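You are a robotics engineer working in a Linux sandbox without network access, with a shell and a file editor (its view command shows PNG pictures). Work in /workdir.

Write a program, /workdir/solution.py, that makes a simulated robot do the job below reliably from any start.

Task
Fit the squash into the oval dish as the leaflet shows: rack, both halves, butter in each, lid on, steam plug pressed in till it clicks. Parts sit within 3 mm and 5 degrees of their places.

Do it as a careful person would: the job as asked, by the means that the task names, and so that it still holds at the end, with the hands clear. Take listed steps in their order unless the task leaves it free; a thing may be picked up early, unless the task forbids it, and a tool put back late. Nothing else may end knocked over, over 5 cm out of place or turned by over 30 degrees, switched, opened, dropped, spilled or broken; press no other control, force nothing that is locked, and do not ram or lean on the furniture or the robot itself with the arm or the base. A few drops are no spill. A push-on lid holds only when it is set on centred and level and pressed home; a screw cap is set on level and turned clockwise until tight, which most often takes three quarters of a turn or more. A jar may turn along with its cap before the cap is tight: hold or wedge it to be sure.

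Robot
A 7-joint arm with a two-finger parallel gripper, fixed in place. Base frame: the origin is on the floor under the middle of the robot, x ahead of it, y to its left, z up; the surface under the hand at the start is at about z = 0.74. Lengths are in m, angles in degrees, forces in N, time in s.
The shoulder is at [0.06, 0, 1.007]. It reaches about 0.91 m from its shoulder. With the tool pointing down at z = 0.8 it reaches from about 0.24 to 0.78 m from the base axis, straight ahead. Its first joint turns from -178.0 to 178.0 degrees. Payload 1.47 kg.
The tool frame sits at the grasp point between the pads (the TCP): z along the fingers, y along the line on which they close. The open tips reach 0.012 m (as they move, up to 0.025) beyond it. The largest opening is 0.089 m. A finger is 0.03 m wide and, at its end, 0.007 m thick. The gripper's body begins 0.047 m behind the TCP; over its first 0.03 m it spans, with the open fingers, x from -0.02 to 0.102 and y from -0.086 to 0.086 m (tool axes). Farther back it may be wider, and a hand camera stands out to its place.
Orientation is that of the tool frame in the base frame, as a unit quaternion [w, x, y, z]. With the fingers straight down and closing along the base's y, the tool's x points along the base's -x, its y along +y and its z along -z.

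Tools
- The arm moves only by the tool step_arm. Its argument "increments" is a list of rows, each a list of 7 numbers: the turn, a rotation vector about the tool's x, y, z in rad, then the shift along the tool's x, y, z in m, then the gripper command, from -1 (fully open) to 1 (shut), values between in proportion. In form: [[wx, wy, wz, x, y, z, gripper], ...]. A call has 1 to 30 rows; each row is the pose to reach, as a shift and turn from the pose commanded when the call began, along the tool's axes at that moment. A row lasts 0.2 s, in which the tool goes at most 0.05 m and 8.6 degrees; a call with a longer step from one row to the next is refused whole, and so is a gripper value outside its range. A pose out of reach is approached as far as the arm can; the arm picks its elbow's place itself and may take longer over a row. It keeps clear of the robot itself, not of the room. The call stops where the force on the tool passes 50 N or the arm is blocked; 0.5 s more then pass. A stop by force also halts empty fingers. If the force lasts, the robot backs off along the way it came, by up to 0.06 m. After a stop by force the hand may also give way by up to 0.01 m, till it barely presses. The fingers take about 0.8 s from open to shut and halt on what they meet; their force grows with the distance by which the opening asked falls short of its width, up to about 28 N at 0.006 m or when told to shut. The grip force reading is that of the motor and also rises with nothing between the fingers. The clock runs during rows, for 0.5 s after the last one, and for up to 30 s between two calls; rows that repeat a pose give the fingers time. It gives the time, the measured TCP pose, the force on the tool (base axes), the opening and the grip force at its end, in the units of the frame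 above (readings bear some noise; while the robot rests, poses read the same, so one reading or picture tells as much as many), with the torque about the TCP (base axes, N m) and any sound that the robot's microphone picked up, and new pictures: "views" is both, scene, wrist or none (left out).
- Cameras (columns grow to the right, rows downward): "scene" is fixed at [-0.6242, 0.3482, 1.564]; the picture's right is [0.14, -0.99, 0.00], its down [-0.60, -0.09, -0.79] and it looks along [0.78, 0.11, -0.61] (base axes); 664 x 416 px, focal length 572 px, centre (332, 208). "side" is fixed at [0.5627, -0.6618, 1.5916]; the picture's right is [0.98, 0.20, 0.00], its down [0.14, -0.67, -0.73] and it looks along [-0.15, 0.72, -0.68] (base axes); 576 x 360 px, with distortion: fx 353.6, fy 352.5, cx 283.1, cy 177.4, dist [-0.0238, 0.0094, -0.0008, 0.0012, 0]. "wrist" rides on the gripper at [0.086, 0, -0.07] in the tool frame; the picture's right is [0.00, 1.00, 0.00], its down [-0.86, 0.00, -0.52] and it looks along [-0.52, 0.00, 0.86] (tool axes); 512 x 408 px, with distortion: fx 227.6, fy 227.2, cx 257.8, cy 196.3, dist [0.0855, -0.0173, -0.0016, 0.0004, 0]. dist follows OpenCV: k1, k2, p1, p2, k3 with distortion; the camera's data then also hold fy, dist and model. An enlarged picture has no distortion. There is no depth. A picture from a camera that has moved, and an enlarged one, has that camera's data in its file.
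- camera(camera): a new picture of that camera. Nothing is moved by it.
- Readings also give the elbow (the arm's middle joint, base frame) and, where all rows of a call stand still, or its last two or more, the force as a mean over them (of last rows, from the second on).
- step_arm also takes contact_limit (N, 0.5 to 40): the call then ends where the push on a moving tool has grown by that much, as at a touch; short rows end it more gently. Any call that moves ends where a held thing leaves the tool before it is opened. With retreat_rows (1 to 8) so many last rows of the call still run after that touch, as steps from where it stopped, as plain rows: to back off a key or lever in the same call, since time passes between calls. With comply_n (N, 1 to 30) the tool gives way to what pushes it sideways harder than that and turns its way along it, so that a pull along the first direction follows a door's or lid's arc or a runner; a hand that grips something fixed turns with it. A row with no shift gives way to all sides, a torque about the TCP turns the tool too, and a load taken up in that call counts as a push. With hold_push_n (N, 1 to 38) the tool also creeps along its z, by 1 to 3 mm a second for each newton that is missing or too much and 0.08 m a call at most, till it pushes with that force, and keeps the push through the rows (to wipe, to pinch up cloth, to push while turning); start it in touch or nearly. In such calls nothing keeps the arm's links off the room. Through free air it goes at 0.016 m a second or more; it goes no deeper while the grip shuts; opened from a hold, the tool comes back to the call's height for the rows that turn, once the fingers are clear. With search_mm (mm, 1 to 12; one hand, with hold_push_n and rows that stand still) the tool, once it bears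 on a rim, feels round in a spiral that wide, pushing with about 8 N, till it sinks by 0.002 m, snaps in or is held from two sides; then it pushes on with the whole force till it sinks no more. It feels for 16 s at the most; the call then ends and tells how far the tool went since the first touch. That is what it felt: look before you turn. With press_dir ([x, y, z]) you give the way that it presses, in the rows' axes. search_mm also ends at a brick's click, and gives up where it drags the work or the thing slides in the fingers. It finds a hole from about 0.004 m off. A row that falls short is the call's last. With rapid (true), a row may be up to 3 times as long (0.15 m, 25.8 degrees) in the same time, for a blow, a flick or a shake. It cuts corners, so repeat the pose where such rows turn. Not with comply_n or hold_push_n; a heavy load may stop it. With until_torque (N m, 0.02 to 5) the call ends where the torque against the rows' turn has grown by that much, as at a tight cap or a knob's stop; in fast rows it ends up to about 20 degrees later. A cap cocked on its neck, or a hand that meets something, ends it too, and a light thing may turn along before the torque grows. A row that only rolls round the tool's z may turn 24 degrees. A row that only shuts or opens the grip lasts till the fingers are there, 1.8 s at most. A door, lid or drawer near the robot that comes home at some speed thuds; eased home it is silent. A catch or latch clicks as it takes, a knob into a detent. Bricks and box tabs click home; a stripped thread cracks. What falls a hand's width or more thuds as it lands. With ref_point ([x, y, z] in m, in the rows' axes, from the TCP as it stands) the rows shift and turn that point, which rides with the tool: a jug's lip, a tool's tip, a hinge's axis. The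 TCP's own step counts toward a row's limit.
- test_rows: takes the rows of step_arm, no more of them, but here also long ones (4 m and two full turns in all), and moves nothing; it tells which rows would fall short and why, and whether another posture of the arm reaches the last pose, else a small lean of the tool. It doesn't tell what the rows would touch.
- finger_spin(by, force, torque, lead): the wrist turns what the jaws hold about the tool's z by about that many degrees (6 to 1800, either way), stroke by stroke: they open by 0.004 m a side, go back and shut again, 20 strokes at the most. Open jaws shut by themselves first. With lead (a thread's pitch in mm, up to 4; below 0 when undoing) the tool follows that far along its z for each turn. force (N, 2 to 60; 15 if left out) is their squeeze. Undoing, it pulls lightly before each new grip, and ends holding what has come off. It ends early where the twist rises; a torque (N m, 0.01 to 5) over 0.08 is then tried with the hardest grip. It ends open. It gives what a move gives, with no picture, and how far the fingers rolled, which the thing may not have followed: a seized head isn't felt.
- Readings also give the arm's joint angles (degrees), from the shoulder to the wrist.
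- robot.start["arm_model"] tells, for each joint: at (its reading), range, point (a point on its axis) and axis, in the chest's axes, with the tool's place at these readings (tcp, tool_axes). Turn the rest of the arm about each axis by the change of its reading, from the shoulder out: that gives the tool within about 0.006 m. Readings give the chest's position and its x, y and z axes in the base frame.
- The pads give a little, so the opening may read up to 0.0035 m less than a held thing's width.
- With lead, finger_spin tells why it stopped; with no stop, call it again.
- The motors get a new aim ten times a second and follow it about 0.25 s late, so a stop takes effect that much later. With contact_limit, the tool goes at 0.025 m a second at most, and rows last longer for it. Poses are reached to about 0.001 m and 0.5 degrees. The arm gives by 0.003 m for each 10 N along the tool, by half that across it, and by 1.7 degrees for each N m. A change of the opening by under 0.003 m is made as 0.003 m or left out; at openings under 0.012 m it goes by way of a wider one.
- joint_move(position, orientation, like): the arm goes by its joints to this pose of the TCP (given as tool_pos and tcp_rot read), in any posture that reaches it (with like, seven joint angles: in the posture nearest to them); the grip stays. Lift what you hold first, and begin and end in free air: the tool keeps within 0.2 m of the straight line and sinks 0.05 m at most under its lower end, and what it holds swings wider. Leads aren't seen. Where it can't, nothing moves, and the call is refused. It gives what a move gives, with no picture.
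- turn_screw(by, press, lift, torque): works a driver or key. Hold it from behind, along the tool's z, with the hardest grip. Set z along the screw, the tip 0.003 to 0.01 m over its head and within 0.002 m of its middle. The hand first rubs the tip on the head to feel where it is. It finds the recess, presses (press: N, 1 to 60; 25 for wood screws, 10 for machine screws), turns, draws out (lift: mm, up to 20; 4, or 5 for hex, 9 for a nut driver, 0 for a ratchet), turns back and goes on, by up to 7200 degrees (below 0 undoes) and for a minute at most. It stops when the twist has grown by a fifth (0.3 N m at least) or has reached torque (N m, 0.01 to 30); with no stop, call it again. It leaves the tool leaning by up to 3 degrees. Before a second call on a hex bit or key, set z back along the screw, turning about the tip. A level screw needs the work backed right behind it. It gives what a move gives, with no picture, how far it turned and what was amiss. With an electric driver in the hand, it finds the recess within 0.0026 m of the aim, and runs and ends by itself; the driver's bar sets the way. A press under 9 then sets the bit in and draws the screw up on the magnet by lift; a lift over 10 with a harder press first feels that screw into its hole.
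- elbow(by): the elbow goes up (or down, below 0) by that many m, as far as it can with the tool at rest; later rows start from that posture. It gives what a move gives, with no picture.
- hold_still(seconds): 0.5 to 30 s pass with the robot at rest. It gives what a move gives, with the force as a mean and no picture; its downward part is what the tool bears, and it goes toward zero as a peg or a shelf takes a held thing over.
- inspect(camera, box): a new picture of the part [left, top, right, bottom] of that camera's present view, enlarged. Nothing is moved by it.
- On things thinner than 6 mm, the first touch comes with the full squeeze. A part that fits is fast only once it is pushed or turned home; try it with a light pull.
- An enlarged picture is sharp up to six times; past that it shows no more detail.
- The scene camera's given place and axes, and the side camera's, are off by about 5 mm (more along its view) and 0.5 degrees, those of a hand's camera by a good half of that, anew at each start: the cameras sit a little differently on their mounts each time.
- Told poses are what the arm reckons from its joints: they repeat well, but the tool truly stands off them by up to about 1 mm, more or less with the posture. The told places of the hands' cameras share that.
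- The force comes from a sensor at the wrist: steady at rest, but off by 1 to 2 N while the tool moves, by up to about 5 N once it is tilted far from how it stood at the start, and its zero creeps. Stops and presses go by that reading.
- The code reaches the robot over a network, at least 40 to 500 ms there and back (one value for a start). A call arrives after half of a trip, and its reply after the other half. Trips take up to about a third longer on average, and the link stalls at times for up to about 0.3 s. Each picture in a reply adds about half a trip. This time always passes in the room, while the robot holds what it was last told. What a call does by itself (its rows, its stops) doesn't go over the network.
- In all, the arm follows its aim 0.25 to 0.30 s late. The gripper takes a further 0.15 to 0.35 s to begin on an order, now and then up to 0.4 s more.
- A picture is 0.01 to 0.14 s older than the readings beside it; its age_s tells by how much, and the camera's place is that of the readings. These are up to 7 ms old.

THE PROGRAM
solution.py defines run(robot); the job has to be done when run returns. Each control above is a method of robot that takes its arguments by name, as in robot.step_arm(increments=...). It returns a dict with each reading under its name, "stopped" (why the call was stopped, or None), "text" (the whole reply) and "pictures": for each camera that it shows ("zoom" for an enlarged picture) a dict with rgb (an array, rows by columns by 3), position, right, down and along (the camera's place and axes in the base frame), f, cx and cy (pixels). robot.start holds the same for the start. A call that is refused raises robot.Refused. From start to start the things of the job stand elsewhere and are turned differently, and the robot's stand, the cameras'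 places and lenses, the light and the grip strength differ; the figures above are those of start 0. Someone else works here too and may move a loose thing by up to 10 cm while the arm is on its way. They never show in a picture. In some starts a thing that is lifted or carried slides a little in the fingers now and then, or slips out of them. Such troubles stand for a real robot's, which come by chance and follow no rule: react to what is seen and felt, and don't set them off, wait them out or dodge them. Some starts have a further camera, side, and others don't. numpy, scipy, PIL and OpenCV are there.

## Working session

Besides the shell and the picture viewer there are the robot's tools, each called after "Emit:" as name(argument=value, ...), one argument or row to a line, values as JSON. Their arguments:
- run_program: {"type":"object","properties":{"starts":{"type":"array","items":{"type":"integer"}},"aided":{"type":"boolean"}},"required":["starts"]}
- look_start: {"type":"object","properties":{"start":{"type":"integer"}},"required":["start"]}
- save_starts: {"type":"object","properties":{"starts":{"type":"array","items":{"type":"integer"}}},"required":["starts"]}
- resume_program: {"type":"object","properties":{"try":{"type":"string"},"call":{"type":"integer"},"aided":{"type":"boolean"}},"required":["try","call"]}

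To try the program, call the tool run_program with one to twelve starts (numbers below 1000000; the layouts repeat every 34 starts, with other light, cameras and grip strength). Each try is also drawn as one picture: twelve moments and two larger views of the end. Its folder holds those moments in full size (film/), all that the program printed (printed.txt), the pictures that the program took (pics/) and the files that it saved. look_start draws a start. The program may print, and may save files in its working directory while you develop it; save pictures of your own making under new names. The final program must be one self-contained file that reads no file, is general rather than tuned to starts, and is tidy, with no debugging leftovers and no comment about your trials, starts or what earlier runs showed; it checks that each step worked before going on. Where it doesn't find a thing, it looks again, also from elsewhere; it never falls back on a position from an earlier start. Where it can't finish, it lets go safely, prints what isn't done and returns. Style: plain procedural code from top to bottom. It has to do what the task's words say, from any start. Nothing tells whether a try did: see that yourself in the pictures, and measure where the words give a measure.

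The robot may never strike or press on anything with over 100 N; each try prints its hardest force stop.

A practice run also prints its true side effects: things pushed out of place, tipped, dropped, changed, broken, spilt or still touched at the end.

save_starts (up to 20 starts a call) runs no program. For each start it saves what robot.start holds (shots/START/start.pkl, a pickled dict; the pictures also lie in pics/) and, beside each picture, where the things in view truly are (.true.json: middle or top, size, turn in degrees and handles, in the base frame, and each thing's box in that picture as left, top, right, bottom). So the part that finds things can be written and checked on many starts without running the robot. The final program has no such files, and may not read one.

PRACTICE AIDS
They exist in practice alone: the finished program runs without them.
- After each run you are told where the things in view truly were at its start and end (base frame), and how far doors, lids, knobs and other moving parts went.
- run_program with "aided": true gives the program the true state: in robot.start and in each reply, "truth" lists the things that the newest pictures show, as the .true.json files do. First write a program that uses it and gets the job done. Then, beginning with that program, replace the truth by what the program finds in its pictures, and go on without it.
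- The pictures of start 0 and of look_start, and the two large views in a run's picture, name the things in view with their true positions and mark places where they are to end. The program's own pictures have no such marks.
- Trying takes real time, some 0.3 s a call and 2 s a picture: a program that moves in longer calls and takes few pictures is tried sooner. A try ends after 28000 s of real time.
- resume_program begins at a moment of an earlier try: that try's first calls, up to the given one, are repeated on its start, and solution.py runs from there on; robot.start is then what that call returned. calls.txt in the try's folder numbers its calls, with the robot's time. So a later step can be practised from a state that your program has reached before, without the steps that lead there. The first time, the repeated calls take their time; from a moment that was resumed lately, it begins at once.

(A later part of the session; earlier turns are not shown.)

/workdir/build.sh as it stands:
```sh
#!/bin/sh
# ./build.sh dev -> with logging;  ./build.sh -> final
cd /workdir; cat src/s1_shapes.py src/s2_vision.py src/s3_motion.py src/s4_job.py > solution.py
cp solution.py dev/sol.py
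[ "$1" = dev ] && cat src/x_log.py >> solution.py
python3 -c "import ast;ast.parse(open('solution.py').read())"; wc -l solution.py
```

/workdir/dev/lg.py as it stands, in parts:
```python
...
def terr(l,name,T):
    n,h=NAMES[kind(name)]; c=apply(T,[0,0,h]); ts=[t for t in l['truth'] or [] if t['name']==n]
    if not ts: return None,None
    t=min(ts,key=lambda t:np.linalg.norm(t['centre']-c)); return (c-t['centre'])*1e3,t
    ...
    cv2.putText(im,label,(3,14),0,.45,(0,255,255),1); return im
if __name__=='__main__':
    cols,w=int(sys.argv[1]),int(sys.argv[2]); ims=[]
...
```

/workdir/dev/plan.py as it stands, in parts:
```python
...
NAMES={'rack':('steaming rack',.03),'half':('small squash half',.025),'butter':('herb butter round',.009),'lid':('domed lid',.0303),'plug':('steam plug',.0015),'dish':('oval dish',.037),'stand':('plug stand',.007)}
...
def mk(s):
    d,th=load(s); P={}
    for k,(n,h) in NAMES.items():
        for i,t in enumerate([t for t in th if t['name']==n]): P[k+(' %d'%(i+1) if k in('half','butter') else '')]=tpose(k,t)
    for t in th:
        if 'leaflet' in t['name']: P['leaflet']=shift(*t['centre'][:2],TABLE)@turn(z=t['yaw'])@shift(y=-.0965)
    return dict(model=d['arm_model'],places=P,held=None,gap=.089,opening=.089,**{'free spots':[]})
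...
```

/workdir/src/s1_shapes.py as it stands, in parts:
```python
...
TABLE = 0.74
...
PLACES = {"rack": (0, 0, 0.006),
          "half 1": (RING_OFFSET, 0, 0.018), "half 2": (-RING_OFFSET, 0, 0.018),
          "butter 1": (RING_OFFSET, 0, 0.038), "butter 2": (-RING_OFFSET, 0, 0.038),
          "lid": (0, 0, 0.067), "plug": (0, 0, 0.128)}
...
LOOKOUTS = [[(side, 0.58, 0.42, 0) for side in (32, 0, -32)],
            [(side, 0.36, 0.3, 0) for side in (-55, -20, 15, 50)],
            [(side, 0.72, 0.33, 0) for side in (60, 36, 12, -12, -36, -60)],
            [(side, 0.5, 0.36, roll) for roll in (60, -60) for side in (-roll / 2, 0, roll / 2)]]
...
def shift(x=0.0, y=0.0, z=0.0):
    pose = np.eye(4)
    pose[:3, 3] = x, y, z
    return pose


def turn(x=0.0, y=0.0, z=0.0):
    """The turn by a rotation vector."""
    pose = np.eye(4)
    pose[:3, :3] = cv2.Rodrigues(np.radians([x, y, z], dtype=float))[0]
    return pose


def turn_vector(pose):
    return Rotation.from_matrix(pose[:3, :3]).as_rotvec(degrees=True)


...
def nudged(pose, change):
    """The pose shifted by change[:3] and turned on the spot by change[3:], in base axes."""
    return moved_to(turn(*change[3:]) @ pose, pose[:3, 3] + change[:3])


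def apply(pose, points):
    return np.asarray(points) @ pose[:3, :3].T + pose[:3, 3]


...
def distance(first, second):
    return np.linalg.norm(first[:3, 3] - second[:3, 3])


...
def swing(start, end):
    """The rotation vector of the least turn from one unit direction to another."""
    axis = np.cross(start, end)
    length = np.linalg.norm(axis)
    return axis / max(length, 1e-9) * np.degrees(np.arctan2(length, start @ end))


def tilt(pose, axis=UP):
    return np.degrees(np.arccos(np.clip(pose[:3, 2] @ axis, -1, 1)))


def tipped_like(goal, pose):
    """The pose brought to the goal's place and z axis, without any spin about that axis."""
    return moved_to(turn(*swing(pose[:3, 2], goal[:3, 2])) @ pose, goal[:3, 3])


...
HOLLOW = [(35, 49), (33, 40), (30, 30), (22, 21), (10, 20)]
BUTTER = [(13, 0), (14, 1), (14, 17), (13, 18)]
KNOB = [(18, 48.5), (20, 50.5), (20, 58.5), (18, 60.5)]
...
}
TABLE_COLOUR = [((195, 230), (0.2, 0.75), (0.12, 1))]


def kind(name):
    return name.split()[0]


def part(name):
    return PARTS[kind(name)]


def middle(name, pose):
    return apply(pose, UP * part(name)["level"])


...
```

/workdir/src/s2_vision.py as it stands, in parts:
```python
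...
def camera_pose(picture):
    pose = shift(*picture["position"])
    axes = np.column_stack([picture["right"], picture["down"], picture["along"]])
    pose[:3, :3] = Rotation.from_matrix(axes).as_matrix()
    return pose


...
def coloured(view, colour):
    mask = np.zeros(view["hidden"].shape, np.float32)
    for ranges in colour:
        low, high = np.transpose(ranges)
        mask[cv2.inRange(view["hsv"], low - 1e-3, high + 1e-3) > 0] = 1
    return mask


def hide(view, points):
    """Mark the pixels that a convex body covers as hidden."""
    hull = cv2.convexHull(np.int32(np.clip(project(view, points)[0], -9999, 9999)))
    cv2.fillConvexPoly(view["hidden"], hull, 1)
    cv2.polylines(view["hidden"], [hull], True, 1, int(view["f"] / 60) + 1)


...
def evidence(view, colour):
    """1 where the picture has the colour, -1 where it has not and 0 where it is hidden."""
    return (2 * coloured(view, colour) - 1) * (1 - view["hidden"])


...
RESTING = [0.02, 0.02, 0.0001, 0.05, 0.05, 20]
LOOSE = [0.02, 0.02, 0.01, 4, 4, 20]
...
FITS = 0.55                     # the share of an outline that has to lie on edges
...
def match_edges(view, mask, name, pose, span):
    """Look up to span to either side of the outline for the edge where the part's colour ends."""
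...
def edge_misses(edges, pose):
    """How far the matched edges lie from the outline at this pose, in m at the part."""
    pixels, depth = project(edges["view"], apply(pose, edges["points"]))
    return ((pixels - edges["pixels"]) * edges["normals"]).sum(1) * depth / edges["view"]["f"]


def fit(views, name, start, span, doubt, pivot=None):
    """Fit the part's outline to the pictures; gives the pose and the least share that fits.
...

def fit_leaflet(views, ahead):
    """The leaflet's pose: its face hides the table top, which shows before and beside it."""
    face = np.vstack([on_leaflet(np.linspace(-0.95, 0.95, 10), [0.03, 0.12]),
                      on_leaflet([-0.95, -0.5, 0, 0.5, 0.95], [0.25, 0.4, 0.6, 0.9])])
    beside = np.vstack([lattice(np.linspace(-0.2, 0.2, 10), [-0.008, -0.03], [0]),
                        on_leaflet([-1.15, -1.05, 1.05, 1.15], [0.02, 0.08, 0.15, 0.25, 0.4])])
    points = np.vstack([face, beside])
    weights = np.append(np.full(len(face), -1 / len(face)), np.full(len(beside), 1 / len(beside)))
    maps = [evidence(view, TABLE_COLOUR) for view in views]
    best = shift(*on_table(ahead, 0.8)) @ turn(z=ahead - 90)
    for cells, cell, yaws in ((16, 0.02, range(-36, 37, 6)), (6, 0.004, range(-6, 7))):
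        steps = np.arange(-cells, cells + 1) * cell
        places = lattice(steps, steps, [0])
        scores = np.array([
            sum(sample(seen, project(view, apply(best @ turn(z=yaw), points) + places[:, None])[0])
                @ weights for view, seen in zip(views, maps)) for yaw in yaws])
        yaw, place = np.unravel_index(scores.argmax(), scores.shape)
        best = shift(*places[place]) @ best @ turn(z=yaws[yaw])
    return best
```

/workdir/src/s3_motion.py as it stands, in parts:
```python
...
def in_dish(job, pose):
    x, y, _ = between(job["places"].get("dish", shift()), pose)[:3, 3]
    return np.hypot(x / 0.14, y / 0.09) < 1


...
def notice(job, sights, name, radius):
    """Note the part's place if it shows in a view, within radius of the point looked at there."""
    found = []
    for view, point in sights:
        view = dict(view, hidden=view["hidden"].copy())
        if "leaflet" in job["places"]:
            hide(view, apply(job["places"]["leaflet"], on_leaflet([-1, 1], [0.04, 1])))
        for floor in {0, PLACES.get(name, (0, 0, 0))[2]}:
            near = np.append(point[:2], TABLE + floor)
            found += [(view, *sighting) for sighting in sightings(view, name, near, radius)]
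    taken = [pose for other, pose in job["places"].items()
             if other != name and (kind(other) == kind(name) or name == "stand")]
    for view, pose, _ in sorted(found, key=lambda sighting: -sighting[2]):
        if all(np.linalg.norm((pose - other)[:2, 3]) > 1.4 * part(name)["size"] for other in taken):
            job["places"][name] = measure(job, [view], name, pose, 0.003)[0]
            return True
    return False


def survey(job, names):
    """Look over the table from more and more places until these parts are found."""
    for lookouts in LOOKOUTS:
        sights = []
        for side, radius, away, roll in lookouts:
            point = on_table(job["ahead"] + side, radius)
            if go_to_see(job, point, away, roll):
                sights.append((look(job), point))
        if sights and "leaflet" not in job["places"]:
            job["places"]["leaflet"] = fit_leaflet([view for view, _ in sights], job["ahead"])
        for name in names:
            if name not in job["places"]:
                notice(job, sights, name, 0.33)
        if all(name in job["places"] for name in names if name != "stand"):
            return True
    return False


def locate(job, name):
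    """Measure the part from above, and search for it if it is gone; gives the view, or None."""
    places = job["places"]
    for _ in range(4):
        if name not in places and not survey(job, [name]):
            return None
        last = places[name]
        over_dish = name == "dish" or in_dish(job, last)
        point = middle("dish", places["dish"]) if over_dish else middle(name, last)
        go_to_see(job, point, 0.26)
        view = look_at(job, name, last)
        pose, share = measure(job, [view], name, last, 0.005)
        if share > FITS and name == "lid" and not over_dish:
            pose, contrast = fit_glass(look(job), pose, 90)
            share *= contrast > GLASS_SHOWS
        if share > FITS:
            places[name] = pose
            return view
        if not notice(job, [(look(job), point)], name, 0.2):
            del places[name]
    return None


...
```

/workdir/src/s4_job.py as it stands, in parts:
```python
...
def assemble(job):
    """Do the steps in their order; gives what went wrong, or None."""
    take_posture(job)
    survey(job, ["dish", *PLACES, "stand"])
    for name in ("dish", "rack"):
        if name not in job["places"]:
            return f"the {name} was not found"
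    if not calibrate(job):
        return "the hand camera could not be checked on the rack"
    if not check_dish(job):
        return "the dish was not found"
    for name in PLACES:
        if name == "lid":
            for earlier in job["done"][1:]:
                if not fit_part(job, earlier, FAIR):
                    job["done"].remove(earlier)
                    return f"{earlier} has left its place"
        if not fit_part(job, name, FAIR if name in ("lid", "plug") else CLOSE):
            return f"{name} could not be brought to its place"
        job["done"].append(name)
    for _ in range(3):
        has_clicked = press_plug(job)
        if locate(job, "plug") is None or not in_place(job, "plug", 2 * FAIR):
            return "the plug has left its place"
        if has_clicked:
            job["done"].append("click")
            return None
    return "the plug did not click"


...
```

View /tmp/m1.png

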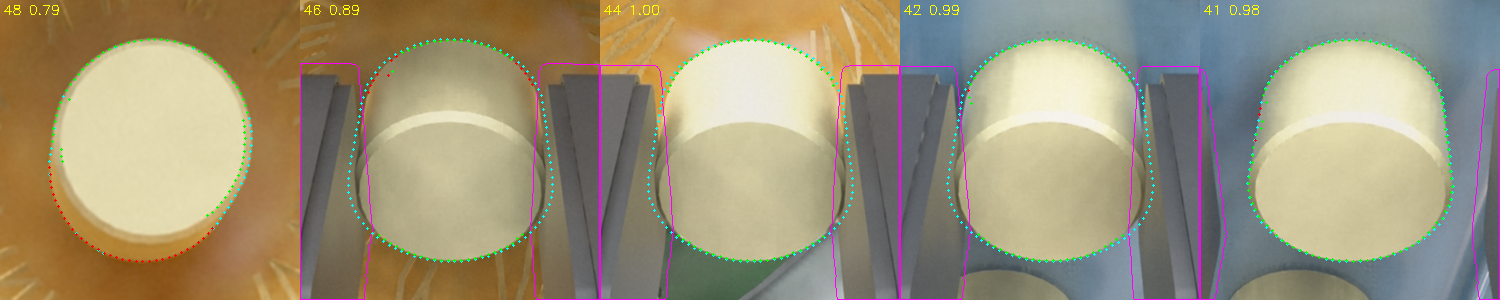

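```bash
cd /workdir && python3 - <<'EOF'
from dev.ed import *
fn('measure','''
def rested(job, name, pose, eye):
    """The poses at rest, on the table, the saucer or in the dish, that look like this from eye."""
    rest = min(part(name)["rests"], key=lambda other: abs(tilt(other) - tilt(pose)))
    axis = pose[:3, 2] * [1, 1, 0] if 10 < tilt(rest) < 170 else rest[:3, 2]
    level = turn(*swing(pose[:3, 2], axis / np.linalg.norm(axis))) @ pose
    floors = [0, 0.004] if kind(name) == "butter" else [0]
    if name in PLACES and in_dish(job, pose):
        floors = [PLACES[name][2]]
    sight = middle(name, pose) - eye
    scales = [(TABLE + floor + middle(name, rest)[2] - eye[2]) / sight[2] for floor in floors]
    return [shift(*(eye + scale * sight - middle(name, level))) @ level
            for scale in scales if abs(scale - 1) < 0.12]


def measure(job, views, name, start, span):
    """Fit the part freely and as at rest, which is preferred; gives the pose and its share."""
    free, free_share = fit(views, name, start, span, LOOSE)
    results = [fit(views, name, resting, 0.002, RESTING) for pose in (free, start)
               for resting in rested(job, name, pose, views[0]["pose"][:3, 3])]
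    pose, share = max(results, default=(free, free_share),
                      key=lambda result: result[1] - 5 * abs(result[0] - free)[2, 3])
    return (pose, share) if share > max(FITS, free_share - 0.25) else (free, free_share)
''')
rep('''        over_dish = name == "dish" or in_dish(job, last)
        point = middle("dish", places["dish"]) if over_dish else middle(name, last)
''','''        point = middle(name, last)
''')
rep('name == "lid" and not over_dish:','name == "lid" and not in_dish(job, pose):')
rep('''        if all(np.linalg.norm((pose - other)[:2, 3]) > 1.4 * part(name)["size"] for other in taken):
            job["places"][name] = measure(job, [view], name, pose, 0.003)[0]
''','''        pose = measure(job, [view], name, pose, 0.003)[0]
        if all(np.linalg.norm((pose - other)[:2, 3]) > 1.5 * part(name)["size"] for other in taken):
            job["places"][name] = pose
''')
rep('''    for view, pose, _ in sorted(found, key=lambda sighting: -sighting[2]):''','''    found.sort(key=lambda sighting: distance(sighting[0]["pose"], sighting[1]) - sighting[2])
    for view, pose, _ in found:''')
rep('''        if sights and "leaflet" not in job["places"]:
            job["places"]["leaflet"] = fit_leaflet([view for view, _ in sights], job["ahead"])
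        for name in names:
            if name not in job["places"]:
                notice(job, sights, name, 0.33)
        if all(name in job["places"] for name in names if name != "stand"):''','''        for name in [name for name in names if name not in places]:
            if name != "leaflet":
                notice(job, sights, name, 0.33)
            elif "dish" in places:
                places[name] = fit_leaflet([view for view, _ in sights], places, job["ahead"])
        if all(name in places for name in names if name != "stand"):''')
rep('''    for lookouts in LOOKOUTS:
''','''    places = job["places"]
    for lookouts in LOOKOUTS:
''')
rep('''survey(job, ["dish", *PLACES, "stand"])''','''survey(job, ["dish", "rack", "half 1", "half 2", "leaflet",
                 "butter 1", "butter 2", "lid", "plug", "stand"])''')
rep('''def fit_leaflet(views, ahead):''','''def fit_leaflet(views, places, ahead):''')
rep('''    maps = [evidence(view, TABLE_COLOUR) for view in views]
''','''    maps = []
    for view in views:
        view = dict(view, hidden=view["hidden"].copy())
        for name, pose in places.items():
            hide(view, apply(pose, part(name)["body"]))
        maps.append(evidence(view, TABLE_COLOUR) - evidence(view, PAPER_COLOUR))
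''')
rep('''TABLE_COLOUR = [((195, 230), (0.2, 0.75), (0.12, 1))]''','''TABLE_COLOUR = [((195, 230), (0.2, 0.75), (0.12, 1))]
PAPER_COLOUR = [((-60, 300), (0, 0.18), (0.12, 1))]''')
rep('BUTTER = [(13, 0), (14, 1), (14, 17), (13, 18)]','BUTTER = [(12.7, 0), (14, 1.3), (14, 16.7), (12.7, 18)]')
EOF
./build.sh dev; python3 - <<'EOF'
from dev.lg import *
for r in('009_start4','009_start5'):
    job=mk(int(r[9:])); P={k:v for k,v in job['places'].items() if k[0] in 'drh'}
    T=fit_leaflet([V(r,i) for i in(1,2,3)],P,40); print(apply(T,[0,.0965,0])*1e3,turn_vector(T))
EOF
```

```text
1292 solution.py
[625.7 569.5 740. ] [  0.   0. -49.]
[777.1 506.5 740. ] [  0.   0. -45.]
```

Emit:
run_program(
  starts=[4,5,0,11],
  aided=true,
)

```text
start 4: the program ran to its end; ended at 744 s after 405 calls; force stops 0; side effects: none; picture: runs/010_start4/film.png
truly, at the start (base frame, m): oval dish middle [0.379, 0.366, 0.777], turned 24.0 degrees; steaming rack middle [0.626, 0.01, 0.77], turned -120.0 degrees; small squash half middle [0.444, 0.11, 0.765], turned -45.0 degrees; herb butter round middle [0.147, 0.406, 0.753], turned -26.0 degrees; small squash half middle [0.549, 0.187, 0.765], turned -145.0 degrees; herb butter round middle [0.169, 0.45, 0.753], turned -26.0 degrees; domed lid middle [0.07, 0.65, 0.77], turned 140.0 degrees; steam plug middle [0.142, 0.298, 0.751], turned 8.0 degrees; squash leaflet middle [0.625, 0.575, 0.873], turned -49.0 degrees
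truly, at the end (base frame, m): oval dish middle [0.379, 0.366, 0.777], turned 24.0 degrees; steaming rack middle [0.378, 0.367, 0.776], turned 24.0 degrees; small squash half middle [0.324, 0.34, 0.783], turned 15.0 degrees; herb butter round middle [0.322, 0.341, 0.787], turned -116.0 degrees; small squash half middle [0.436, 0.391, 0.783], turned -86.0 degrees; herb butter round middle [0.435, 0.392, 0.787], turned -72.0 degrees; domed lid middle [0.379, 0.366, 0.837], turned 25.0 degrees; steam plug middle [0.379, 0.366, 0.87], turned -40.0 degrees; plug stand middle [0.239, 0.504, 0.747], turned -45.0 degrees; butter saucer middle [0.158, 0.428, 0.744], turned 64.0 degrees; squash leaflet middle [0.625, 0.575, 0.873], turned -49.0 degrees

start 5: the program ran to its end; ended at 367 s after 222 calls; force stops 0; side effects: none; picture: runs/010_start5/film.png
truly, at the start (base frame, m): oval dish middle [0.553, 0.34, 0.777], turned 35.0 degrees; steaming rack middle [0.854, 0.077, 0.77], turned -139.0 degrees; small squash half middle [0.608, 0.123, 0.765], turned -140.0 degrees; herb butter round middle [0.313, 0.454, 0.753], turned -48.0 degrees; small squash half middle [0.728, 0.226, 0.765], turned -48.0 degrees; herb butter round middle [0.35, 0.488, 0.753], turned -48.0 degrees; domed lid middle [0.198, 0.657, 0.77], turned -74.0 degrees; steam plug middle [0.478, 0.477, 0.751], turned 167.0 degrees
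truly, at the end (base frame, m): oval dish middle [0.553, 0.34, 0.777], turned 35.0 degrees; steaming rack middle [0.554, 0.341, 0.776], turned -145.0 degrees; small squash half middle [0.601, 0.374, 0.783], turned -139.0 degrees; herb butter round middle [0.602, 0.374, 0.787], turned -48.0 degrees; small squash half middle [0.504, 0.302, 0.783], turned 30.0 degrees; herb butter round middle [0.505, 0.302, 0.787], turned 27.0 degrees; domed lid middle [0.198, 0.657, 0.77], turned -74.0 degrees; steam plug middle [0.478, 0.477, 0.751], turned 167.0 degrees; butter saucer middle [0.332, 0.471, 0.744], turned 42.0 degrees; plug stand middle [0.416, 0.539, 0.747], turned -45.0 degrees; squash leaflet middle [0.783, 0.509, 0.873], turned -45.0 degrees

start 0: the program ran to its end; ended at 401 s after 173 calls; force stops 0; side effects: none; picture: runs/010_start0/film.png
truly, at the start (base frame, m): oval dish middle [0.338, 0.323, 0.777], turned -40.0 degrees; steaming rack middle [0.692, -0.069, 0.77], turned 153.0 degrees; small squash half middle [0.443, 0.058, 0.765], turned 136.0 degrees; herb butter round middle [0.139, 0.414, 0.753], turned -42.0 degrees; small squash half middle [0.53, 0.17, 0.765], turned -164.0 degrees; herb butter round middle [0.172, 0.451, 0.753], turned -42.0 degrees; domed lid middle [0.095, 0.668, 0.77], turned 146.0 degrees; steam plug middle [0.238, 0.211, 0.751], turned 117.0 degrees; plug stand middle [0.239, 0.503, 0.747], turned -45.0 degrees; butter saucer middle [0.155, 0.432, 0.744], turned 48.0 degrees; squash leaflet middle [0.62, 0.424, 0.873], turned -35.0 degrees
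truly, at the end (base frame, m): oval dish middle [0.338, 0.323, 0.777], turned -40.0 degrees; steaming rack middle [0.338, 0.323, 0.776], turned 140.0 degrees; small squash half middle [0.384, 0.284, 0.783], turned 91.0 degrees; herb butter round middle [0.384, 0.283, 0.787], turned -72.0 degrees; small squash half middle [0.29, 0.362, 0.783], turned 110.0 degrees; herb butter round middle [0.291, 0.363, 0.787], turned -42.0 degrees; domed lid middle [0.095, 0.668, 0.77], turned 146.0 degrees; steam plug middle [0.238, 0.211, 0.751], turned 117.0 degrees; butter saucer middle [0.155, 0.432, 0.744], turned 48.0 degrees; plug stand middle [0.239, 0.503, 0.747], turned -45.0 degrees; squash leaflet middle [0.62, 0.424, 0.873], turned -35.0 degrees

start 11: the program ran to its end; ended at 307 s after 179 calls; force stops 0; side effects: none; picture: runs/010_start11/film.png
truly, at the start (base frame, m): oval dish middle [0.515, 0.289, 0.777], turned -49.0 degrees; steaming rack middle [0.876, -0.109, 0.77], turned 137.0 degrees; small squash half middle [0.631, 0.031, 0.765], turned -38.0 degrees; herb butter round middle [0.294, 0.378, 0.753], turned -58.0 degrees; small squash half middle [0.723, 0.167, 0.765], turned 50.0 degrees; herb butter round middle [0.336, 0.405, 0.753], turned -58.0 degrees; domed lid middle [0.231, 0.629, 0.77], turned 85.0 degrees; steam plug middle [0.62, 0.405, 0.751], turned 148.0 degrees; butter saucer middle [0.315, 0.392, 0.744], turned 32.0 degrees; plug stand middle [0.416, 0.468, 0.747], turned -45.0 degrees
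truly, at the end (base frame, m): oval dish middle [0.515, 0.289, 0.777], turned -49.0 degrees; steaming rack middle [0.515, 0.289, 0.776], turned 131.0 degrees; small squash half middle [0.476, 0.335, 0.783], turned 176.0 degrees; herb butter round middle [0.294, 0.378, 0.753], turned -58.0 degrees; small squash half middle [0.723, 0.167, 0.765], turned 50.0 degrees; herb butter round middle [0.336, 0.405, 0.753], turned -58.0 degrees; domed lid middle [0.231, 0.629, 0.77], turned 85.0 degrees; steam plug middle [0.62, 0.405, 0.751], turned 148.0 degrees; squash leaflet middle [0.774, 0.495, 0.873], turned -47.0 degrees
```

```bash
cd /workdir && cat > dev/bad.sh <<'EOF'
#!/bin/sh
# show only the unusual lines of runs
for r in "$@"; do echo "== $r"; grep -E 'share 0\.[0-5]|LOST|FELL|FAILED|-> False|take .* False|set_down False|put_back|NONE|Traceback|Error|^Not|^Done|^real|press_plug|in_place .*False off \[ *-?[0-9]\.[0-9]? +-?[0-9]\.|contrast [01]\.' runs/$r/printed.txt | cut -c1-${W:-150} | awk '{k=$2$3$4$5; if(k!=p) print; p=k}' | head -${N:-14}; done
EOF
chmod +x dev/bad.sh; N=22 dev/bad.sh 010_start4 010_start5 010_start0 010_start11
```

```text
== 010_start4
 303.1    set_down False off [-0.6  0.3  3.9] F [-2.1  2.7  1.1] [162.9, -63.9, -125.3, 90.1, 22.0, 89.6, -121.6]
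 320.9    put_back  -> None
 325.5   move_part plug -> False
 356.9     fit target_stayed lid pics [90] share 0.00 [377.  366.5 837.3] tilt 0.0 ERR [0.  0.5 0.3] ttilt 0 dyaw -0.5
 356.9    target_stayed  -> False
 373.7    put_back  -> None
 378.3   move_part plug -> False
 416.4    set_down False off [-1.1  0.4  3.9] F [-2.1  1.9  1.5] [49.0, 56.5, -41.6, 83.9, 77.2, 131.3, -150.8]
 433.7    put_back  -> None
 438.3   move_part plug -> False
 469.9     fit target_stayed lid pics [111] share 0.48 [377.5 367.6 837.3] tilt 0.0 ERR [0.5 1.6 0.3] ttilt 0 dyaw -0.5
 476.5    set_down False off [-0.6  0.1  4.6] F [-2.4  2.   2. ] [48.7, 56.4, -41.5, 83.8, 77.1, 131.2, -151.3]
 495.2    put_back  -> None
 499.8   move_part plug -> False
 538.0    set_down False off [-0.8  0.2  3.5] F [-2.1  1.7  1.5] [48.8, 56.0, -41.1, 84.4, 77.0, 130.7, -151.6]
 555.6    put_back  -> None
 560.2   move_part plug -> False
 591.7     fit target_stayed lid pics [133] share 0.00 [377.  366.5 837.3] tilt 0.0 ERR [-1.   0.5  0.3] ttilt 0 dyaw -0.5
 591.7    target_stayed  -> False
 608.0    put_back  -> None
 612.7   move_part plug -> False
 644.1     fit target_stayed lid pics [143] share 0.00 [377.  366.5 837.3] tilt 0.0 ERR [-1.   0.5  0.3] ttilt 0 dyaw -0.5
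== 010_start5
  91.0     measure take half 1 pics [19, 20] share 0.18 [608.  123.8 765.4] tilt 1.4 ERR [-66.   -3.2   0.4] ttilt 0
  91.0    take half 1 False gap 0.0397 grip 0.1 call 47 [35.6, 29.4, -34.5, 106.1, 32.9, 53.3, -16.2]
  91.0   move_part half 1 -> False
 101.2   measure locate half 1 pics [22] share 0.00 [608.1 124.1 765. ] tilt 0.0 ERR [-65.9  -2.9   0. ] ttilt 0
 139.6   in_place half 1 False off [ 2.  -3.   0.1]
 213.8   in_place half 2 False off [2.5 0.  0.1]
 358.3   in_place butter 2 False off [ 2.  -0.2  0.1]
 358.3   plan_move butter 2 NONE
 358.3  fit_part butter 2 -> False
Not done: butter 2, lid, plug, click (butter 2 could not be brought to its place).
real 431 s cpu 28 s calls 222 pics 90
== 010_start0
  17.4   fit_glass contrast 1.9 [127.7 332.3 844.9] tilt 1.7 ERR [  32.7 -335.7   74.9] ttilt 0 dyaw -67.5
 142.9    check_hold False pic 23 gap 0.0299 LOST
 142.9   move_part half 1 -> False
 151.9   measure locate half 1 pics [25] share 0.00 [446.3 239.9 924.3] tilt 0.6 ERR [-54.7 100.9 159.3] ttilt 0
 389.6   in_place butter 1 False off [ 1.2  1.5 -7.9]
 389.6   plan_move butter 1 NONE
 389.6  fit_part butter 1 -> False
Not done: butter 1, lid, plug, click (butter 1 has left its place).
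real 443 s cpu 22 s calls 173 pics 69
== 010_start11
  13.8   fit_glass contrast 1.5 [249.  298.4 769.8] tilt 0.6 ERR [  18.  -330.6   -0.2] ttilt 0 dyaw -70.0
  13.8   fit_glass contrast 1.3 [202.  398.4 842.2] tilt 1.1 ERR [ -29.  -230.6   72.2] ttilt 0 dyaw -25.0
  13.8   fit_glass contrast 1.3 [324.5 224.6 770.3] tilt 0.8 ERR [  93.5 -404.4    0.3] ttilt 0 dyaw -39.0
  86.3   in_place rack False off [-3.5  2.4  2.5]
 124.1     measure take half 1 pics [28, 29] share 0.00 [632.7  31.4 765. ] tilt 0.0 ERR [-67.3  67.4  -0. ] ttilt 0
 124.1    take half 1 False gap 0.04 grip 0.1 call 71 [129.2, -45.0, -122.7, 99.8, -32.2, 56.9, 16.2]
 124.1   move_part half 1 -> False
 134.3   measure locate half 1 pics [31] share 0.00 [632.7  31.4 765. ] tilt 0.0 ERR [-67.3  67.4  -0. ] ttilt 0
 173.3   in_place half 1 False off [3.3 2.4 1.4]
 216.7     follow FELL SHORT [721.3 206.5 864.5] lean 9 roll -16 of [724.3 210.1 858.1] lean 10 roll -18 [175.4, -79.4, -90.2, 45.7, -90.2, 101.7, 39.
 216.7    take half 2 False gap 0.04 grip 0.0 call 129 [175.4, -79.4, -90.2, 45.7, -90.2, 101.7, 39.2]
 216.7   move_part half 2 -> False
 227.8     follow FELL SHORT [719.5 207.7 863.4] lean 9 roll -16 of [724.1 210.3 858.1] lean 10 roll -18 [175.4, -80.0, -89.0, 45.8, -91.2, 102.4, 39.
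 227.8    take half 2 False gap 0.04 grip 0.1 call 135 [175.4, -80.0, -89.0, 45.8, -91.2, 102.4, 39.3]
 227.8   move_part half 2 -> False
 240.1     follow FELL SHORT [720.7 205.8 856.9] lean 9 roll -17 of [724.2 209.8 833.6] lean 10 roll -18 [174.9, -80.5, -89.2, 46.5, -91.6, 101.8, 40.
 240.1    take half 2 False gap 0.04 grip 0.1 call 143 [174.9, -80.5, -89.2, 46.5, -91.6, 101.8, 40.1]
 240.1   move_part half 2 -> False
 251.7     follow FELL SHORT [720.5 206.2 863.5] lean 9 roll -17 of [724.1 209.8 858.1] lean 10 roll -18 [175.0, -80.6, -87.6, 46.4, -92.8, 102.8, 39.
 251.7    take half 2 False gap 0.0405 grip 0.0 call 149 [175.0, -80.6, -87.6, 46.4, -92.8, 102.8, 39.7]
 251.7   move_part half 2 -> False
 263.2     follow FELL SHORT [719.2 207.4 863.6] lean 9 roll -17 of [723.9 209.9 858.1] lean 10 roll -18 [175.0, -80.1, -88.8, 46.2, -91.2, 102.4, 39.
```

```bash
cd /workdir; sed -n '/fit_part butter 2/,$p' runs/010_start4/printed.txt | grep -v '^$' | awk '$1>225 && $1<304 || $1>690' | cut -c1-200 | head -64; grep -E 'take [a-z]+ ?[12]? (True|False)|set_down' runs/010_start11/printed.txt | head -8 | cut -c1-150
```

```text
 226.2   measure locate half 1 pics [59] share 0.95 [436.  391.3 783. ] tilt 0.0 ERR [0.  0.3 0. ] ttilt 0
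 226.2   in_place half 1 True off [ 0.4 -0.4  0.1]
 226.2  fit_part half 1 -> True
 228.2   measure locate half 2 pics [60] share 0.96 [323.4 340.  783. ] tilt 0.0 ERR [ 0.4 -0.   0. ] ttilt 0
 228.2   in_place half 2 True off [ 0.7 -0.4  0.1]
 228.2  fit_part half 2 -> True
 230.3   measure locate butter 1 pics [61] share 0.98 [435.2 392.4 787. ] tilt 0.0 ERR [ 0.2  0.4 -0. ] ttilt 0
 230.3   in_place butter 1 True off [-0.6  0.9  0. ]
 230.3  fit_part butter 1 -> True
 232.3   measure locate butter 2 pics [62] share 0.96 [322.7 341.3 787. ] tilt 0.0 ERR [ 0.7  0.3 -0. ] ttilt 0
 232.3   in_place butter 2 True off [-0.4  1.1  0. ]
 232.3  fit_part butter 2 -> True
 236.6   measure locate lid pics [63] share 0.90 [ 69.9 650.5 770.3] tilt 0.0 ERR [-0.1  0.5  0.3] ttilt 0 dyaw 2.5
 236.6   fit_glass contrast 7.4 [ 69.9 650.5 770.3] tilt 0.0 ERR [-0.1  0.5  0.3] ttilt 0 dyaw 1.0
 236.6   in_place lid False off [-309.3  284.5  -67. ]
 236.6   plan_move lid take [ 69.9 650.5 808.4] lean 0 roll 37 put [379.2 366.  875.4] lean 0 roll -39 w 39
 241.8     measure take lid pics [63, 65] share 0.86 [ 69.9 650.5 770.3] tilt 0.0 ERR [-0.1  0.5  0.3] ttilt 0 dyaw 1.0
 244.4     measure take lid pics [63, 66] share 0.83 [ 69.8 650.4 770.3] tilt 0.0 ERR [-0.2  0.4  0.3] ttilt 0 dyaw 1.0
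 246.5     fit take lid pics [67] share 0.83 [ 70.  650.4 770.2] tilt 0.0 ERR [-0.   0.4 -0.8] ttilt 0 dyaw 1.0
 246.5    take lid True gap 0.0384 grip 27.1 call 158 [77.7, 46.4, 16.4, 77.4, -14.0, 58.2, -29.5]
 248.9    check_hold True pic 68 gap 0.0384 [ 68.8 652.3 861.5] tilt 3.1 ERR [-1.2  3.3  1.5] ttilt 0 dyaw 0.0 inhand [ 4.9  0.3 66.8]
 254.7    check_hold True pic 69 gap 0.0384 [379.7 366.  859.4] tilt 0.2 ERR [ 3.7 -0.   1.4] ttilt 3 dyaw 0.4 inhand [ 4.9  0.3 66.8]
 254.7     fit target_stayed dish pics [70] share 0.96 [379.  366.2 776.9] tilt 0.0 ERR [ 0.   0.2 -0.1] ttilt 0 dyaw 0.4
 254.7    target_stayed  -> True
 256.4     check_hold True pic 71 gap 0.0384 [378.4 366.4 849.4] tilt 0.2 ERR [3.4 0.4 1.4] ttilt 3 dyaw 0.5 inhand [ 4.9  0.3 66.8]
 259.9      call 167 STOP stopped in row 14: the force on the tool changed by as much as was asked; the commanded po heard None F [-0.3, -0.1, -2.0] [0.3781, 0.3664, 0.8766]
 261.3      call 168 STOP stopped in row 4: the force on the tool changed by as much as was asked; the commanded pos heard None F [-0.3, 0.2, -1.9] [0.3781, 0.3664, 0.8764]
 261.3    set_down True off [0.1 0.2 2.4] F [-0.3  0.2 -1.9] [52.4, 11.1, -4.3, 118.5, 3.4, 53.3, 36.3]
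 264.3   move_part lid -> True
 269.4   measure locate lid pics [72] share 0.93 [377.  366.5 837.3] tilt 0.0 ERR [0.  0.5 0.3] ttilt 0 dyaw -0.5
 269.4   in_place lid True off [-2.2  0.5  0. ]
 269.4  fit_part lid -> True
 272.4   measure locate plug pics [73] share 1.00 [141.6 298.6 751. ] tilt 90.0 ERR [-0.4  0.6 -0. ] ttilt 90
 272.4   in_place plug False off [-236.1  -67.2 -117. ]
 272.4   plan_move plug take [129.7 297.  769.2] lean 8 roll 111 put [394.9 356.9 888. ] lean 82 roll 103 w 22
 283.2     measure take plug pics [73, 74] share 0.99 [141.5 298.6 750.9] tilt 90.0 ERR [-0.5  0.6 -0.1] ttilt 90
 285.9     measure take plug pics [73, 75] share 0.90 [141.5 298.6 750.8] tilt 90.0 ERR [-0.5  0.6 -0.2] ttilt 90
 287.8     fit take plug pics [76] share 0.89 [141.1 298.3 750.8] tilt 89.9 ERR [-0.9  0.3 -0.2] ttilt 90
 287.8    take plug True gap 0.0221 grip 27.8 call 182 [91.8, -5.6, -14.9, 163.8, -26.0, 20.7, -86.8]
 291.0    check_hold True pic 77 gap 0.0221 [140.9 299.3 895. ] tilt 89.9 ERR [-0.1  0.3  0. ] ttilt 90 inhand [-10.4   0.6  19.7]
 296.4    check_hold True pic 78 gap 0.0221 [379.9 365.1 917.9] tilt 0.3 ERR [-0.1  1.1 -0.1] ttilt 0 inhand [-10.4   0.6  19.7]
 296.4     fit target_stayed lid pics [79] share 0.70 [377.1 366.7 837.3] tilt 0.0 ERR [0.1 0.7 0.3] ttilt 0 dyaw -0.5
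 296.4    target_stayed  -> True
 298.8     check_hold True pic 80 gap 0.0221 [379.2 365.9 888.5] tilt 0.6 ERR [0.2 0.9 0.5] ttilt 1 inhand [-10.4   0.6  19.7]
 301.8      call 190 STOP stopped in row 11: the force on the tool changed by as much as was asked; the commanded po heard None F [-2.2, 2.6, 1.2] [0.3938, 0.3563, 0.8921]
 303.1      call 191 STOP stopped in row 4: the force on the tool changed by as much as was asked; the commanded pos heard None F [-2.1, 2.7, 1.1] [0.3939, 0.3568, 0.8914]
 303.1    set_down False off [-0.6  0.3  3.9] F [-2.1  2.7  1.1] [162.9, -63.9, -125.3, 90.1, 22.0, 89.6, -121.6]
 691.0    check_hold True pic 151 gap 0.0216 [135.8 297.3 894.3] tilt 89.9 ERR [-0.2  0.3  0.3] ttilt 90 inhand [-9.4  0.2 20.5]
 696.4    check_hold True pic 152 gap 0.0216 [379.7 365.3 919.9] tilt 0.1 ERR [-0.3  0.3  0.9] ttilt 0 inhand [-9.4  0.2 20.5]
 696.4     fit target_stayed lid pics [153] share 0.74 [375.2 367.5 837.3] tilt 0.0 ERR [-2.8  1.5  0.3] ttilt 0 dyaw -0.5
 696.4    target_stayed  -> True
 698.9     check_hold True pic 154 gap 0.0216 [379.5 366.7 888. ] tilt 0.3 ERR [0.5 0.7 1. ] ttilt 1 inhand [-9.4  0.2 20.5]
 702.0      call 379 STOP stopped in row 11: the force on the tool changed by as much as was asked; the commanded po heard None F [-1.6, 2.4, 1.3] [0.395, 0.3563, 0.8905]
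 703.8    set_down True off [-0.2  0.1 -0.6] F [-1.5  2.   1.8] [48.4, 57.1, -41.0, 83.2, 76.9, 130.9, -151.5]
 707.4   move_part plug -> True
 717.5   measure locate plug pics [155] share 1.00 [378.7 366.3 869.5] tilt 0.0 ERR [-0.3  0.3 -1.5] ttilt 0
 717.5   in_place plug True off [-0.5  0.3  0. ]
 717.5  fit_part plug -> True
 723.3    call 389 STOP stopped in row 9: the force on the tool changed by as much as was asked; the commanded pos heard None F [0.5, 0.4, 1.3] [0.3787, 0.3668, 0.9088]
 735.4    call 399 STOP  heard snap F [-0.1, 0.0, 27.8] [0.3786, 0.3664, 0.9074]
 737.0   follow FELL SHORT [378.6 366.6 908. ] lean 0 roll -4 of [382.  371.9 927.4] lean 1 roll -4 [58.0, 6.9, -9.3, 118.9, 1.5, 54.5, 2.6]
 738.0  press_plug True [[0.1, -0.4, 4.3], [-0.6, -0.5, 7.2], [-1.2, -0.3, 9.7], [-0.9, -1.0, 12.7], [-1.3, -1.0, 15.5], [-2.2, -1.8, 18.9], [-0.6, 0.3, 20.5], [-1.0, -0.7, 23.8], [-0.6, -1.1, 25.1], 
 742.1  measure locate plug pics [156] share 1.00 [378.9 366.  869.5] tilt 0.0 ERR [-0.1  0.  -0.5] ttilt 0
 742.1  in_place plug True off [-0.3  0.   0. ]
  57.4    take rack True gap 0.0321 grip 27.8 call 28 [18.3, 80.9, -49.9, 47.9, 19.1, 32.2, 46.9]
  74.2    set_down True off [-0.8 -0.4 -1. ] F [-1.1 -1.3 -0.7] [107.1, 67.6, -69.1, 110.6, 23.3, 46.0, 84.1]
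  95.9    take rack True gap 0.0081 grip 27.9 call 51 [164.7, -40.6, -125.6, 109.5, -42.1, 52.1, 18.9]
 107.4    set_down True off [-0.   0.6  0.9] F [ 0.  -0.5  0. ] [164.7, -40.8, -125.8, 109.2, -42.1, 52.2, 19.0]
 124.1    take half 1 False gap 0.04 grip 0.1 call 71 [129.2, -45.0, -122.7, 99.8, -32.2, 56.9, 16.2]
 146.0    take half 1 True gap 0.0197 grip 28.0 call 87 [135.1, -56.0, -129.5, 82.3, -35.5, 59.7, 24.2]
 162.3    set_down True off [-0.7  0.5 -1.6] F [ 0.5 -0.2 -2.3] [167.8, -60.3, -112.1, 87.5, -46.3, 77.4, -28.9]
 183.0    take half 1 True gap 0.0197 grip 27.8 call 110 [156.5, -29.8, -120.9, 124.9, -33.2, 36.6, 71.8]
```

```bash
cd /workdir && awk '$1>110 && $1<140' runs/010_start5/printed.txt | cut -c1-170; echo; awk '$1>130 && $1<143' runs/010_start0/printed.txt | cut -c1-170;  awk '$1>385 && $1<390' runs/010_start0/printed.txt | head -5| cut -c1-170; echo; awk '$1>56 && $1<87' runs/010_start11/printed.txt | cut -c1-170
```

```text
 111.3     measure take half 1 pics [24, 26] share 0.76 [673.6 128.7 765.1] tilt 0.0 ERR [-0.4  1.7  0.1] ttilt 0
 113.8     fit take half 1 pics [27] share 0.82 [673.6 128.4 765.1] tilt 0.2 ERR [-0.4  2.4  0.1] ttilt 0
 113.8    take half 1 True gap 0.0195 grip 27.6 call 63 [26.1, 42.9, -27.6, 88.8, 35.2, 56.1, -16.0]
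 116.5    check_hold True pic 28 gap 0.0189 [672.6 129.8 848.6] tilt 0.6 ERR [-1.4  3.8 -2.4] ttilt 4 inhand [ -0.8 -31.8  71.2]
 121.1    check_hold True pic 29 gap 0.0189 [602.7 377.8 855.9] tilt 0.1 ERR [-2.3  2.8 -3.1] ttilt 3 inhand [ -0.8 -31.8  71.2]
 121.1     fit target_stayed dish pics [30] share 1.00 [552.5 340.6 777. ] tilt 0.0 ERR [-0.5  0.6 -0. ] ttilt 0 dyaw 0.6
 121.1    target_stayed  -> True
 125.2     check_hold True pic 31 gap 0.0189 [602.5 376.8 795.1] tilt 0.1 ERR [-1.5  2.8 -2.9] ttilt 3 inhand [ -0.8 -31.8  71.2]
 129.2    set_down True off [ 0.   0.1 -1. ] F [ 0.5  0.  -0.2] [48.9, 40.6, -25.6, 89.0, 32.7, 52.2, 9.7]
 132.4   move_part half 1 -> True
 137.8   measure locate dish pics [32] share 1.00 [552.  340.5 776.9] tilt 0.0 ERR [-1.   0.5 -0.1] ttilt 0 dyaw 1.1
 139.6   measure locate half 1 pics [33] share 0.97 [604.1 374.  783. ] tilt 0.0 ERR [-0.9  1.   0. ] ttilt 0
 139.6   in_place half 1 False off [ 2.  -3.   0.1]
 139.6   plan_move half 1 take [562.6 385.1 816.7] lean 10 roll 38 put [560.6 388.1 816.6] lean 10 roll 37 w 18

 131.8     fit take half 1 pics [22] share 0.79 [531.2 171.2 765. ] tilt 0.1 ERR [ 0.2  1.2 -0. ] ttilt 0
 131.8    take half 1 True gap 0.0185 grip 26.5 call 53 [19.8, 23.6, -8.3, 115.2, 18.2, 46.1, -31.5]
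 136.4    check_hold True pic 23 gap 0.0185 [532.6 170.2 923.7] tilt 0.7 ERR [1.6 0.2 0.7] ttilt 0 inhand [  2.  -30.7  65.2]
 139.3     call 56 STOP stopped in row 5: the held thing left the tool; the commanded pose is now the measured one heard thud F [-0.7, 0.1, -0.2] [0.4593, 0.2, 0.9582]
 142.9    check_hold False pic 23 gap 0.0299 LOST
 142.9   move_part half 1 -> False
 386.6   measure locate half 2 pics [68] share 0.97 [384.2 284.1 783. ] tilt 0.0 ERR [0.2 0.1 0. ] ttilt 0
 386.6   in_place half 2 True off [-0.8  1.2  0.1]
 386.6  fit_part half 2 -> True
 389.6   measure locate butter 1 pics [69] share 0.79 [291.9 364.3 779. ] tilt 0.1 ERR [ 0.9  1.3 -8. ] ttilt 0
 389.6   in_place butter 1 False off [ 1.2  1.5 -7.9]

  57.4     fit take rack pics [12] share 1.00 [ 881.9 -109.   771.6] tilt 2.6 ERR [ 2.9 -2.   0.6] ttilt 2 dyaw 0.1
  57.4    take rack True gap 0.0321 grip 27.8 call 28 [18.3, 80.9, -49.9, 47.9, 19.1, 32.2, 46.9]
  59.9    check_hold True pic 13 gap 0.0321 [ 881.7 -109.2  862.5] tilt 2.9 ERR [ 2.7 -2.2 -0.5] ttilt 2 dyaw 0.1 inhand [-32.3  -0.5  42.9]
  65.3    check_hold True pic 14 gap 0.0321 [517.  291.8 859. ] tilt 0.2 ERR [ 2.  -1.2 -1. ] ttilt 1 dyaw 0.1 inhand [-32.3  -0.5  42.9]
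  65.3     fit target_stayed dish pics [15] share 0.67 [516.3 289.2 777. ] tilt 0.0 ERR [ 1.3  0.2 -0. ] ttilt 0 dyaw -0.1
  65.3    target_stayed  -> True
  69.5     check_hold True pic 16 gap 0.0321 [516.5 289.1 788.4] tilt 0.2 ERR [ 2.5 -1.9 -1.6] ttilt 1 dyaw 0.5 inhand [-32.3  -0.5  42.9]
  74.2      call 36 STOP stopped in row 15: the force on the tool changed by as much as was asked; the commanded po heard None F [-1.1, -1.3, -0.7] [0.5097, 0.2942, 0.798
  74.2    set_down True off [-0.8 -0.4 -1. ] F [-1.1 -1.3 -0.7] [107.1, 67.6, -69.1, 110.6, 23.3, 46.0, 84.1]
  77.6   move_part rack -> True
  84.6   measure locate dish pics [17] share 1.00 [515.7 289.1 774.5] tilt 0.1 ERR [ 0.7  0.1 -2.5] ttilt 0 dyaw 0.1
  86.3   measure locate rack pics [18] share 0.78 [512.1 291.5 776. ] tilt 0.0 ERR [-0.9  1.5 -0. ] ttilt 0 dyaw 0.9
  86.3   in_place rack False off [-3.5  2.4  2.5]
  86.3   plan_move rack take [512.1 291.5 800.7] lean 0 roll 9 put [515.7 289.1 798.2] lean 0 roll 9 w 8
```

```bash
cd /workdir && grep -h -E 'fit_mount|notice stand|fit_leaflet' runs/010_start{4,5,0,11}/printed.txt | cut -c1-190; grep -h 'notice' runs/010_start0/printed.txt | head -9 | cut -c1-150; cat > dev/truecal.py <<'EOF'
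from dev.lg import *
def truecal(r):
    L=LOG(r); M=[]
    for f in L['fits']:
        if f['who'] in('locate','take') and f['share']>.8:
            i=f['ids'][-1]; l=E(r,i); e,t=terr(l,f['name'],f['pose'])
            if e is None or abs(e).max()>6 or t['tilt'] not in(0,90): continue
            v=V(r,i); n=f['name']; P=fit([v],n,f['pose'],.002,LOOSE if kind(n) in('rack','dish') else RESTING)[0]
            ed=match_edges(v,coloured(v,part(n)['colour']),n,P,.001); e,t=terr(l,n,P)
            P=shift(*-e/1e3)@P
            if t['tilt']==0: P=tipped_like(shift(*t['centre'])@shift(z=-NAMES[kind(n)][1]),P)
            M.append((ed,P))
    def res(k):
        C=nudged(shift(),k*[.001,.001,.001,.1,.1,.1]); return np.concatenate([edge_misses(dict(ed,view=dict(ed['view'],pose=camera_pose(ed['view'])@C)),P)*1e3 for ed,P in M])
    s=least_squares(res,np.zeros(6),loss='soft_l1'); return s.x,s.fun.std(),len(M)
if __name__=='__main__':
    for r in sys.argv[1:]: print(r,*truecal(r))
EOF
export OMP_NUM_THREADS=1; python3 -m dev.truecal 010_start{4,5,0,11}; python3 - <<'EOF'
from dev.lg import *
for r in('010_start5','010_start11'):
    for n,c in LOG(r)['calls'][:38]:
        if 'joint angles' in c: print(np.round(c['joint angles']).astype(int).tolist(),end=' ')
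    print()
EOF
```

```text
  14.5   fit_leaflet [625.4 572.7 740. ] yaw -49[([0.625, 0.575, 0.873], -49.0)]
  14.5   measure notice stand pics [1] share 1.00 [241.  503.9 747. ] tilt 0.0
  36.3   fit_mount corr [2.8 2.2 4.4] [ 3.3 -4.6  0.9] miss 0.08 holes [28, 30, 31, 31] [626.5  10.  770. ] tilt 0.0 ERR [ 0.5 -0.   0. ] ttilt 0 dyaw 0.1
  15.2   fit_leaflet [776.8 509.3 740. ] yaw -45[([0.783, 0.509, 0.873], -45.0)]
  15.2   measure notice stand pics [1] share 0.88 [415.2 536.3 747. ] tilt 0.0
  38.0   fit_mount corr [-1.  -3.8  2. ] [-2.3  3.9 -8.8] miss 0.17 holes [32, 29, 31, 32] [854.1  79.3 770. ] tilt 0.0 ERR [0.1 2.3 0. ] ttilt 0 dyaw 0.7
  17.4   fit_leaflet [613.7 425.3 740. ] yaw -35[([0.62, 0.424, 0.873], -35.0)]
  17.4   measure notice stand pics [2] share 0.90 [237.9 504.  747. ] tilt 0.0
  43.5   fit_mount corr [ 1.9 -0.9  3.9] [-2.5 -3.2  5.7] miss 0.11 holes [31, 28, 32, 29] [692.3 -68.2 770. ] tilt 0.0 ERR [0.3 0.8 0. ] ttilt 0 dyaw -0.1
  13.8   fit_leaflet [771.9 496.2 740. ] yaw -47[([0.774, 0.495, 0.873], -47.0)]
  13.8   measure notice stand pics [1] share 0.97 [418.6 468.9 747. ] tilt 0.0
  34.9   fit_mount corr [0.3 0.4 5.4] [ 1.4 -1.4  0.8] miss 0.15 holes [31, 29, 31, 32] [ 877.9 -109.7  770. ] tilt 0.0 ERR [ 1.9 -0.7  0. ] ttilt 0 dyaw -0.2
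  17.4   measure notice dish pics [2] share 1.00 [339.6 324.  780.7] tilt 1.5 ERR [1.6 1.  3.7] ttilt 0 dyaw -0.6
  17.4   measure notice rack pics [3] share 1.00 [694.8 -68.4 774.1] tilt 0.4 ERR [2.8 0.6 4.1] ttilt 0 dyaw 1.0
  17.4   measure notice half 1 pics [3] share 1.00 [530.7 170.4 765. ] tilt 0.0 ERR [0.7 0.4 0. ] ttilt 0
  17.4   measure notice half 2 pics [3] share 1.00 [530.7 170.4 765. ] tilt 0.0 ERR [0.7 0.4 0. ] ttilt 0
  17.4   measure notice half 2 pics [3] share 1.00 [530.7 170.4 765. ] tilt 0.0 ERR [0.7 0.4 0. ] ttilt 0
  17.4   measure notice half 2 pics [3] share 0.99 [442.9  56.3 765. ] tilt 0.0 ERR [-0.1 -1.7  0. ] ttilt 0
  17.4   measure notice butter 1 pics [1] share 1.00 [175.  449.3 749. ] tilt 0.0 ERR [ 3.  -1.7 -4. ] ttilt 0
  17.4   measure notice butter 2 pics [1] share 1.00 [175.  449.3 749. ] tilt 0.0 ERR [ 3.  -1.7 -4. ] ttilt 0
  17.4   measure notice butter 2 pics [1] share 0.99 [140.7 412.9 753. ] tilt 0.0 ERR [ 1.7 -1.1  0. ] ttilt 0
010_start4 [ 2.1  2.9  4.4  4.2 -3.   0.6] 0.40690579342012423 71
010_start5 [ 0.4 -2.3  2.   1.   3.4 -9. ] 0.4931555770450243 35
010_start0 [ 2.2  0.8  4.3  0.6 -3.2  4.7] 0.40316310710488495 33
010_start11 [ 1.3  1.6  4.3  0.9 -3.6  0.9] 0.5099857631599358 31
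[73, -47, -43, 119, -30, 98, -144] [44, -11, -2, 107, 0, 84, 0] [57, -8, 16, 120, 4, 43, -2] [40, -8, 2, 119, 0, 44, -1] [22, -9, -12, 120, -3, 43, 2] [8, 60, -5, 48, 5, 57, -72] [8, 41, 2, 100, 32, -7, -30] [20, 63, -33, 48, 33, 60, 58] [22, 44, -24, 74, 25, 41, -13] [54, 0, -20, 126, 0, 30, 0] [23, 45, -25, 74, 25, 40, -13] [3, 61, -4, 51, 30, 48, -56] [3, 64, -3, 50, 31, 46, -57] [4, 64, -4, 55, 34, 40, -62] [4, 64, -4, 55, 35, 40, -62] [4, 56, -6, 54, 32, 48, -57] [55, 16, -19, 126, 18, 9, -14] [45, 25, -7, 125, 24, 0, -20] [42, 27, -3, 125, 25, -3, -22] [42, 27, -4, 125, 25, -2, -22] [50, 19, -14, 126, 20, 6, -17] [50, 19, -14, 126, 20, 6, -17] 
[79, -15, 2, 110, 0, 84, -100] [32, -11, -2, 107, 0, 84, 0] [46, -9, 16, 120, 3, 44, -3] [29, -8, 1, 120, 0, 43, 0] [12, -8, -13, 119, -3, 44, 2] [-5, 53, -4, 63, 4, 39, -72] [-1, 44, -3, 92, 34, -2, -30] [12, 57, -34, 63, 38, 43, 52] [6, 51, -25, 62, 26, 46, -12] [43, -12, -10, 137, -4, 30, 3] [6, 52, -25, 61, 25, 46, -11] [22, 73, -50, 56, 20, 31, 43] [21, 75, -50, 56, 20, 29, 44] [20, 80, -50, 53, 20, 28, 47] [18, 81, -50, 48, 19, 32, 47] [18, 81, -50, 48, 19, 32, 47] [20, 73, -53, 50, 21, 39, 41] [110, 62, -78, 110, 18, 53, 82] [108, 66, -70, 111, 22, 46, 84] [107, 68, -69, 111, 23, 46, 84] [107, 68, -69, 111, 23, 46, 84] [110, 63, -75, 111, 20, 51, 82] 
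```

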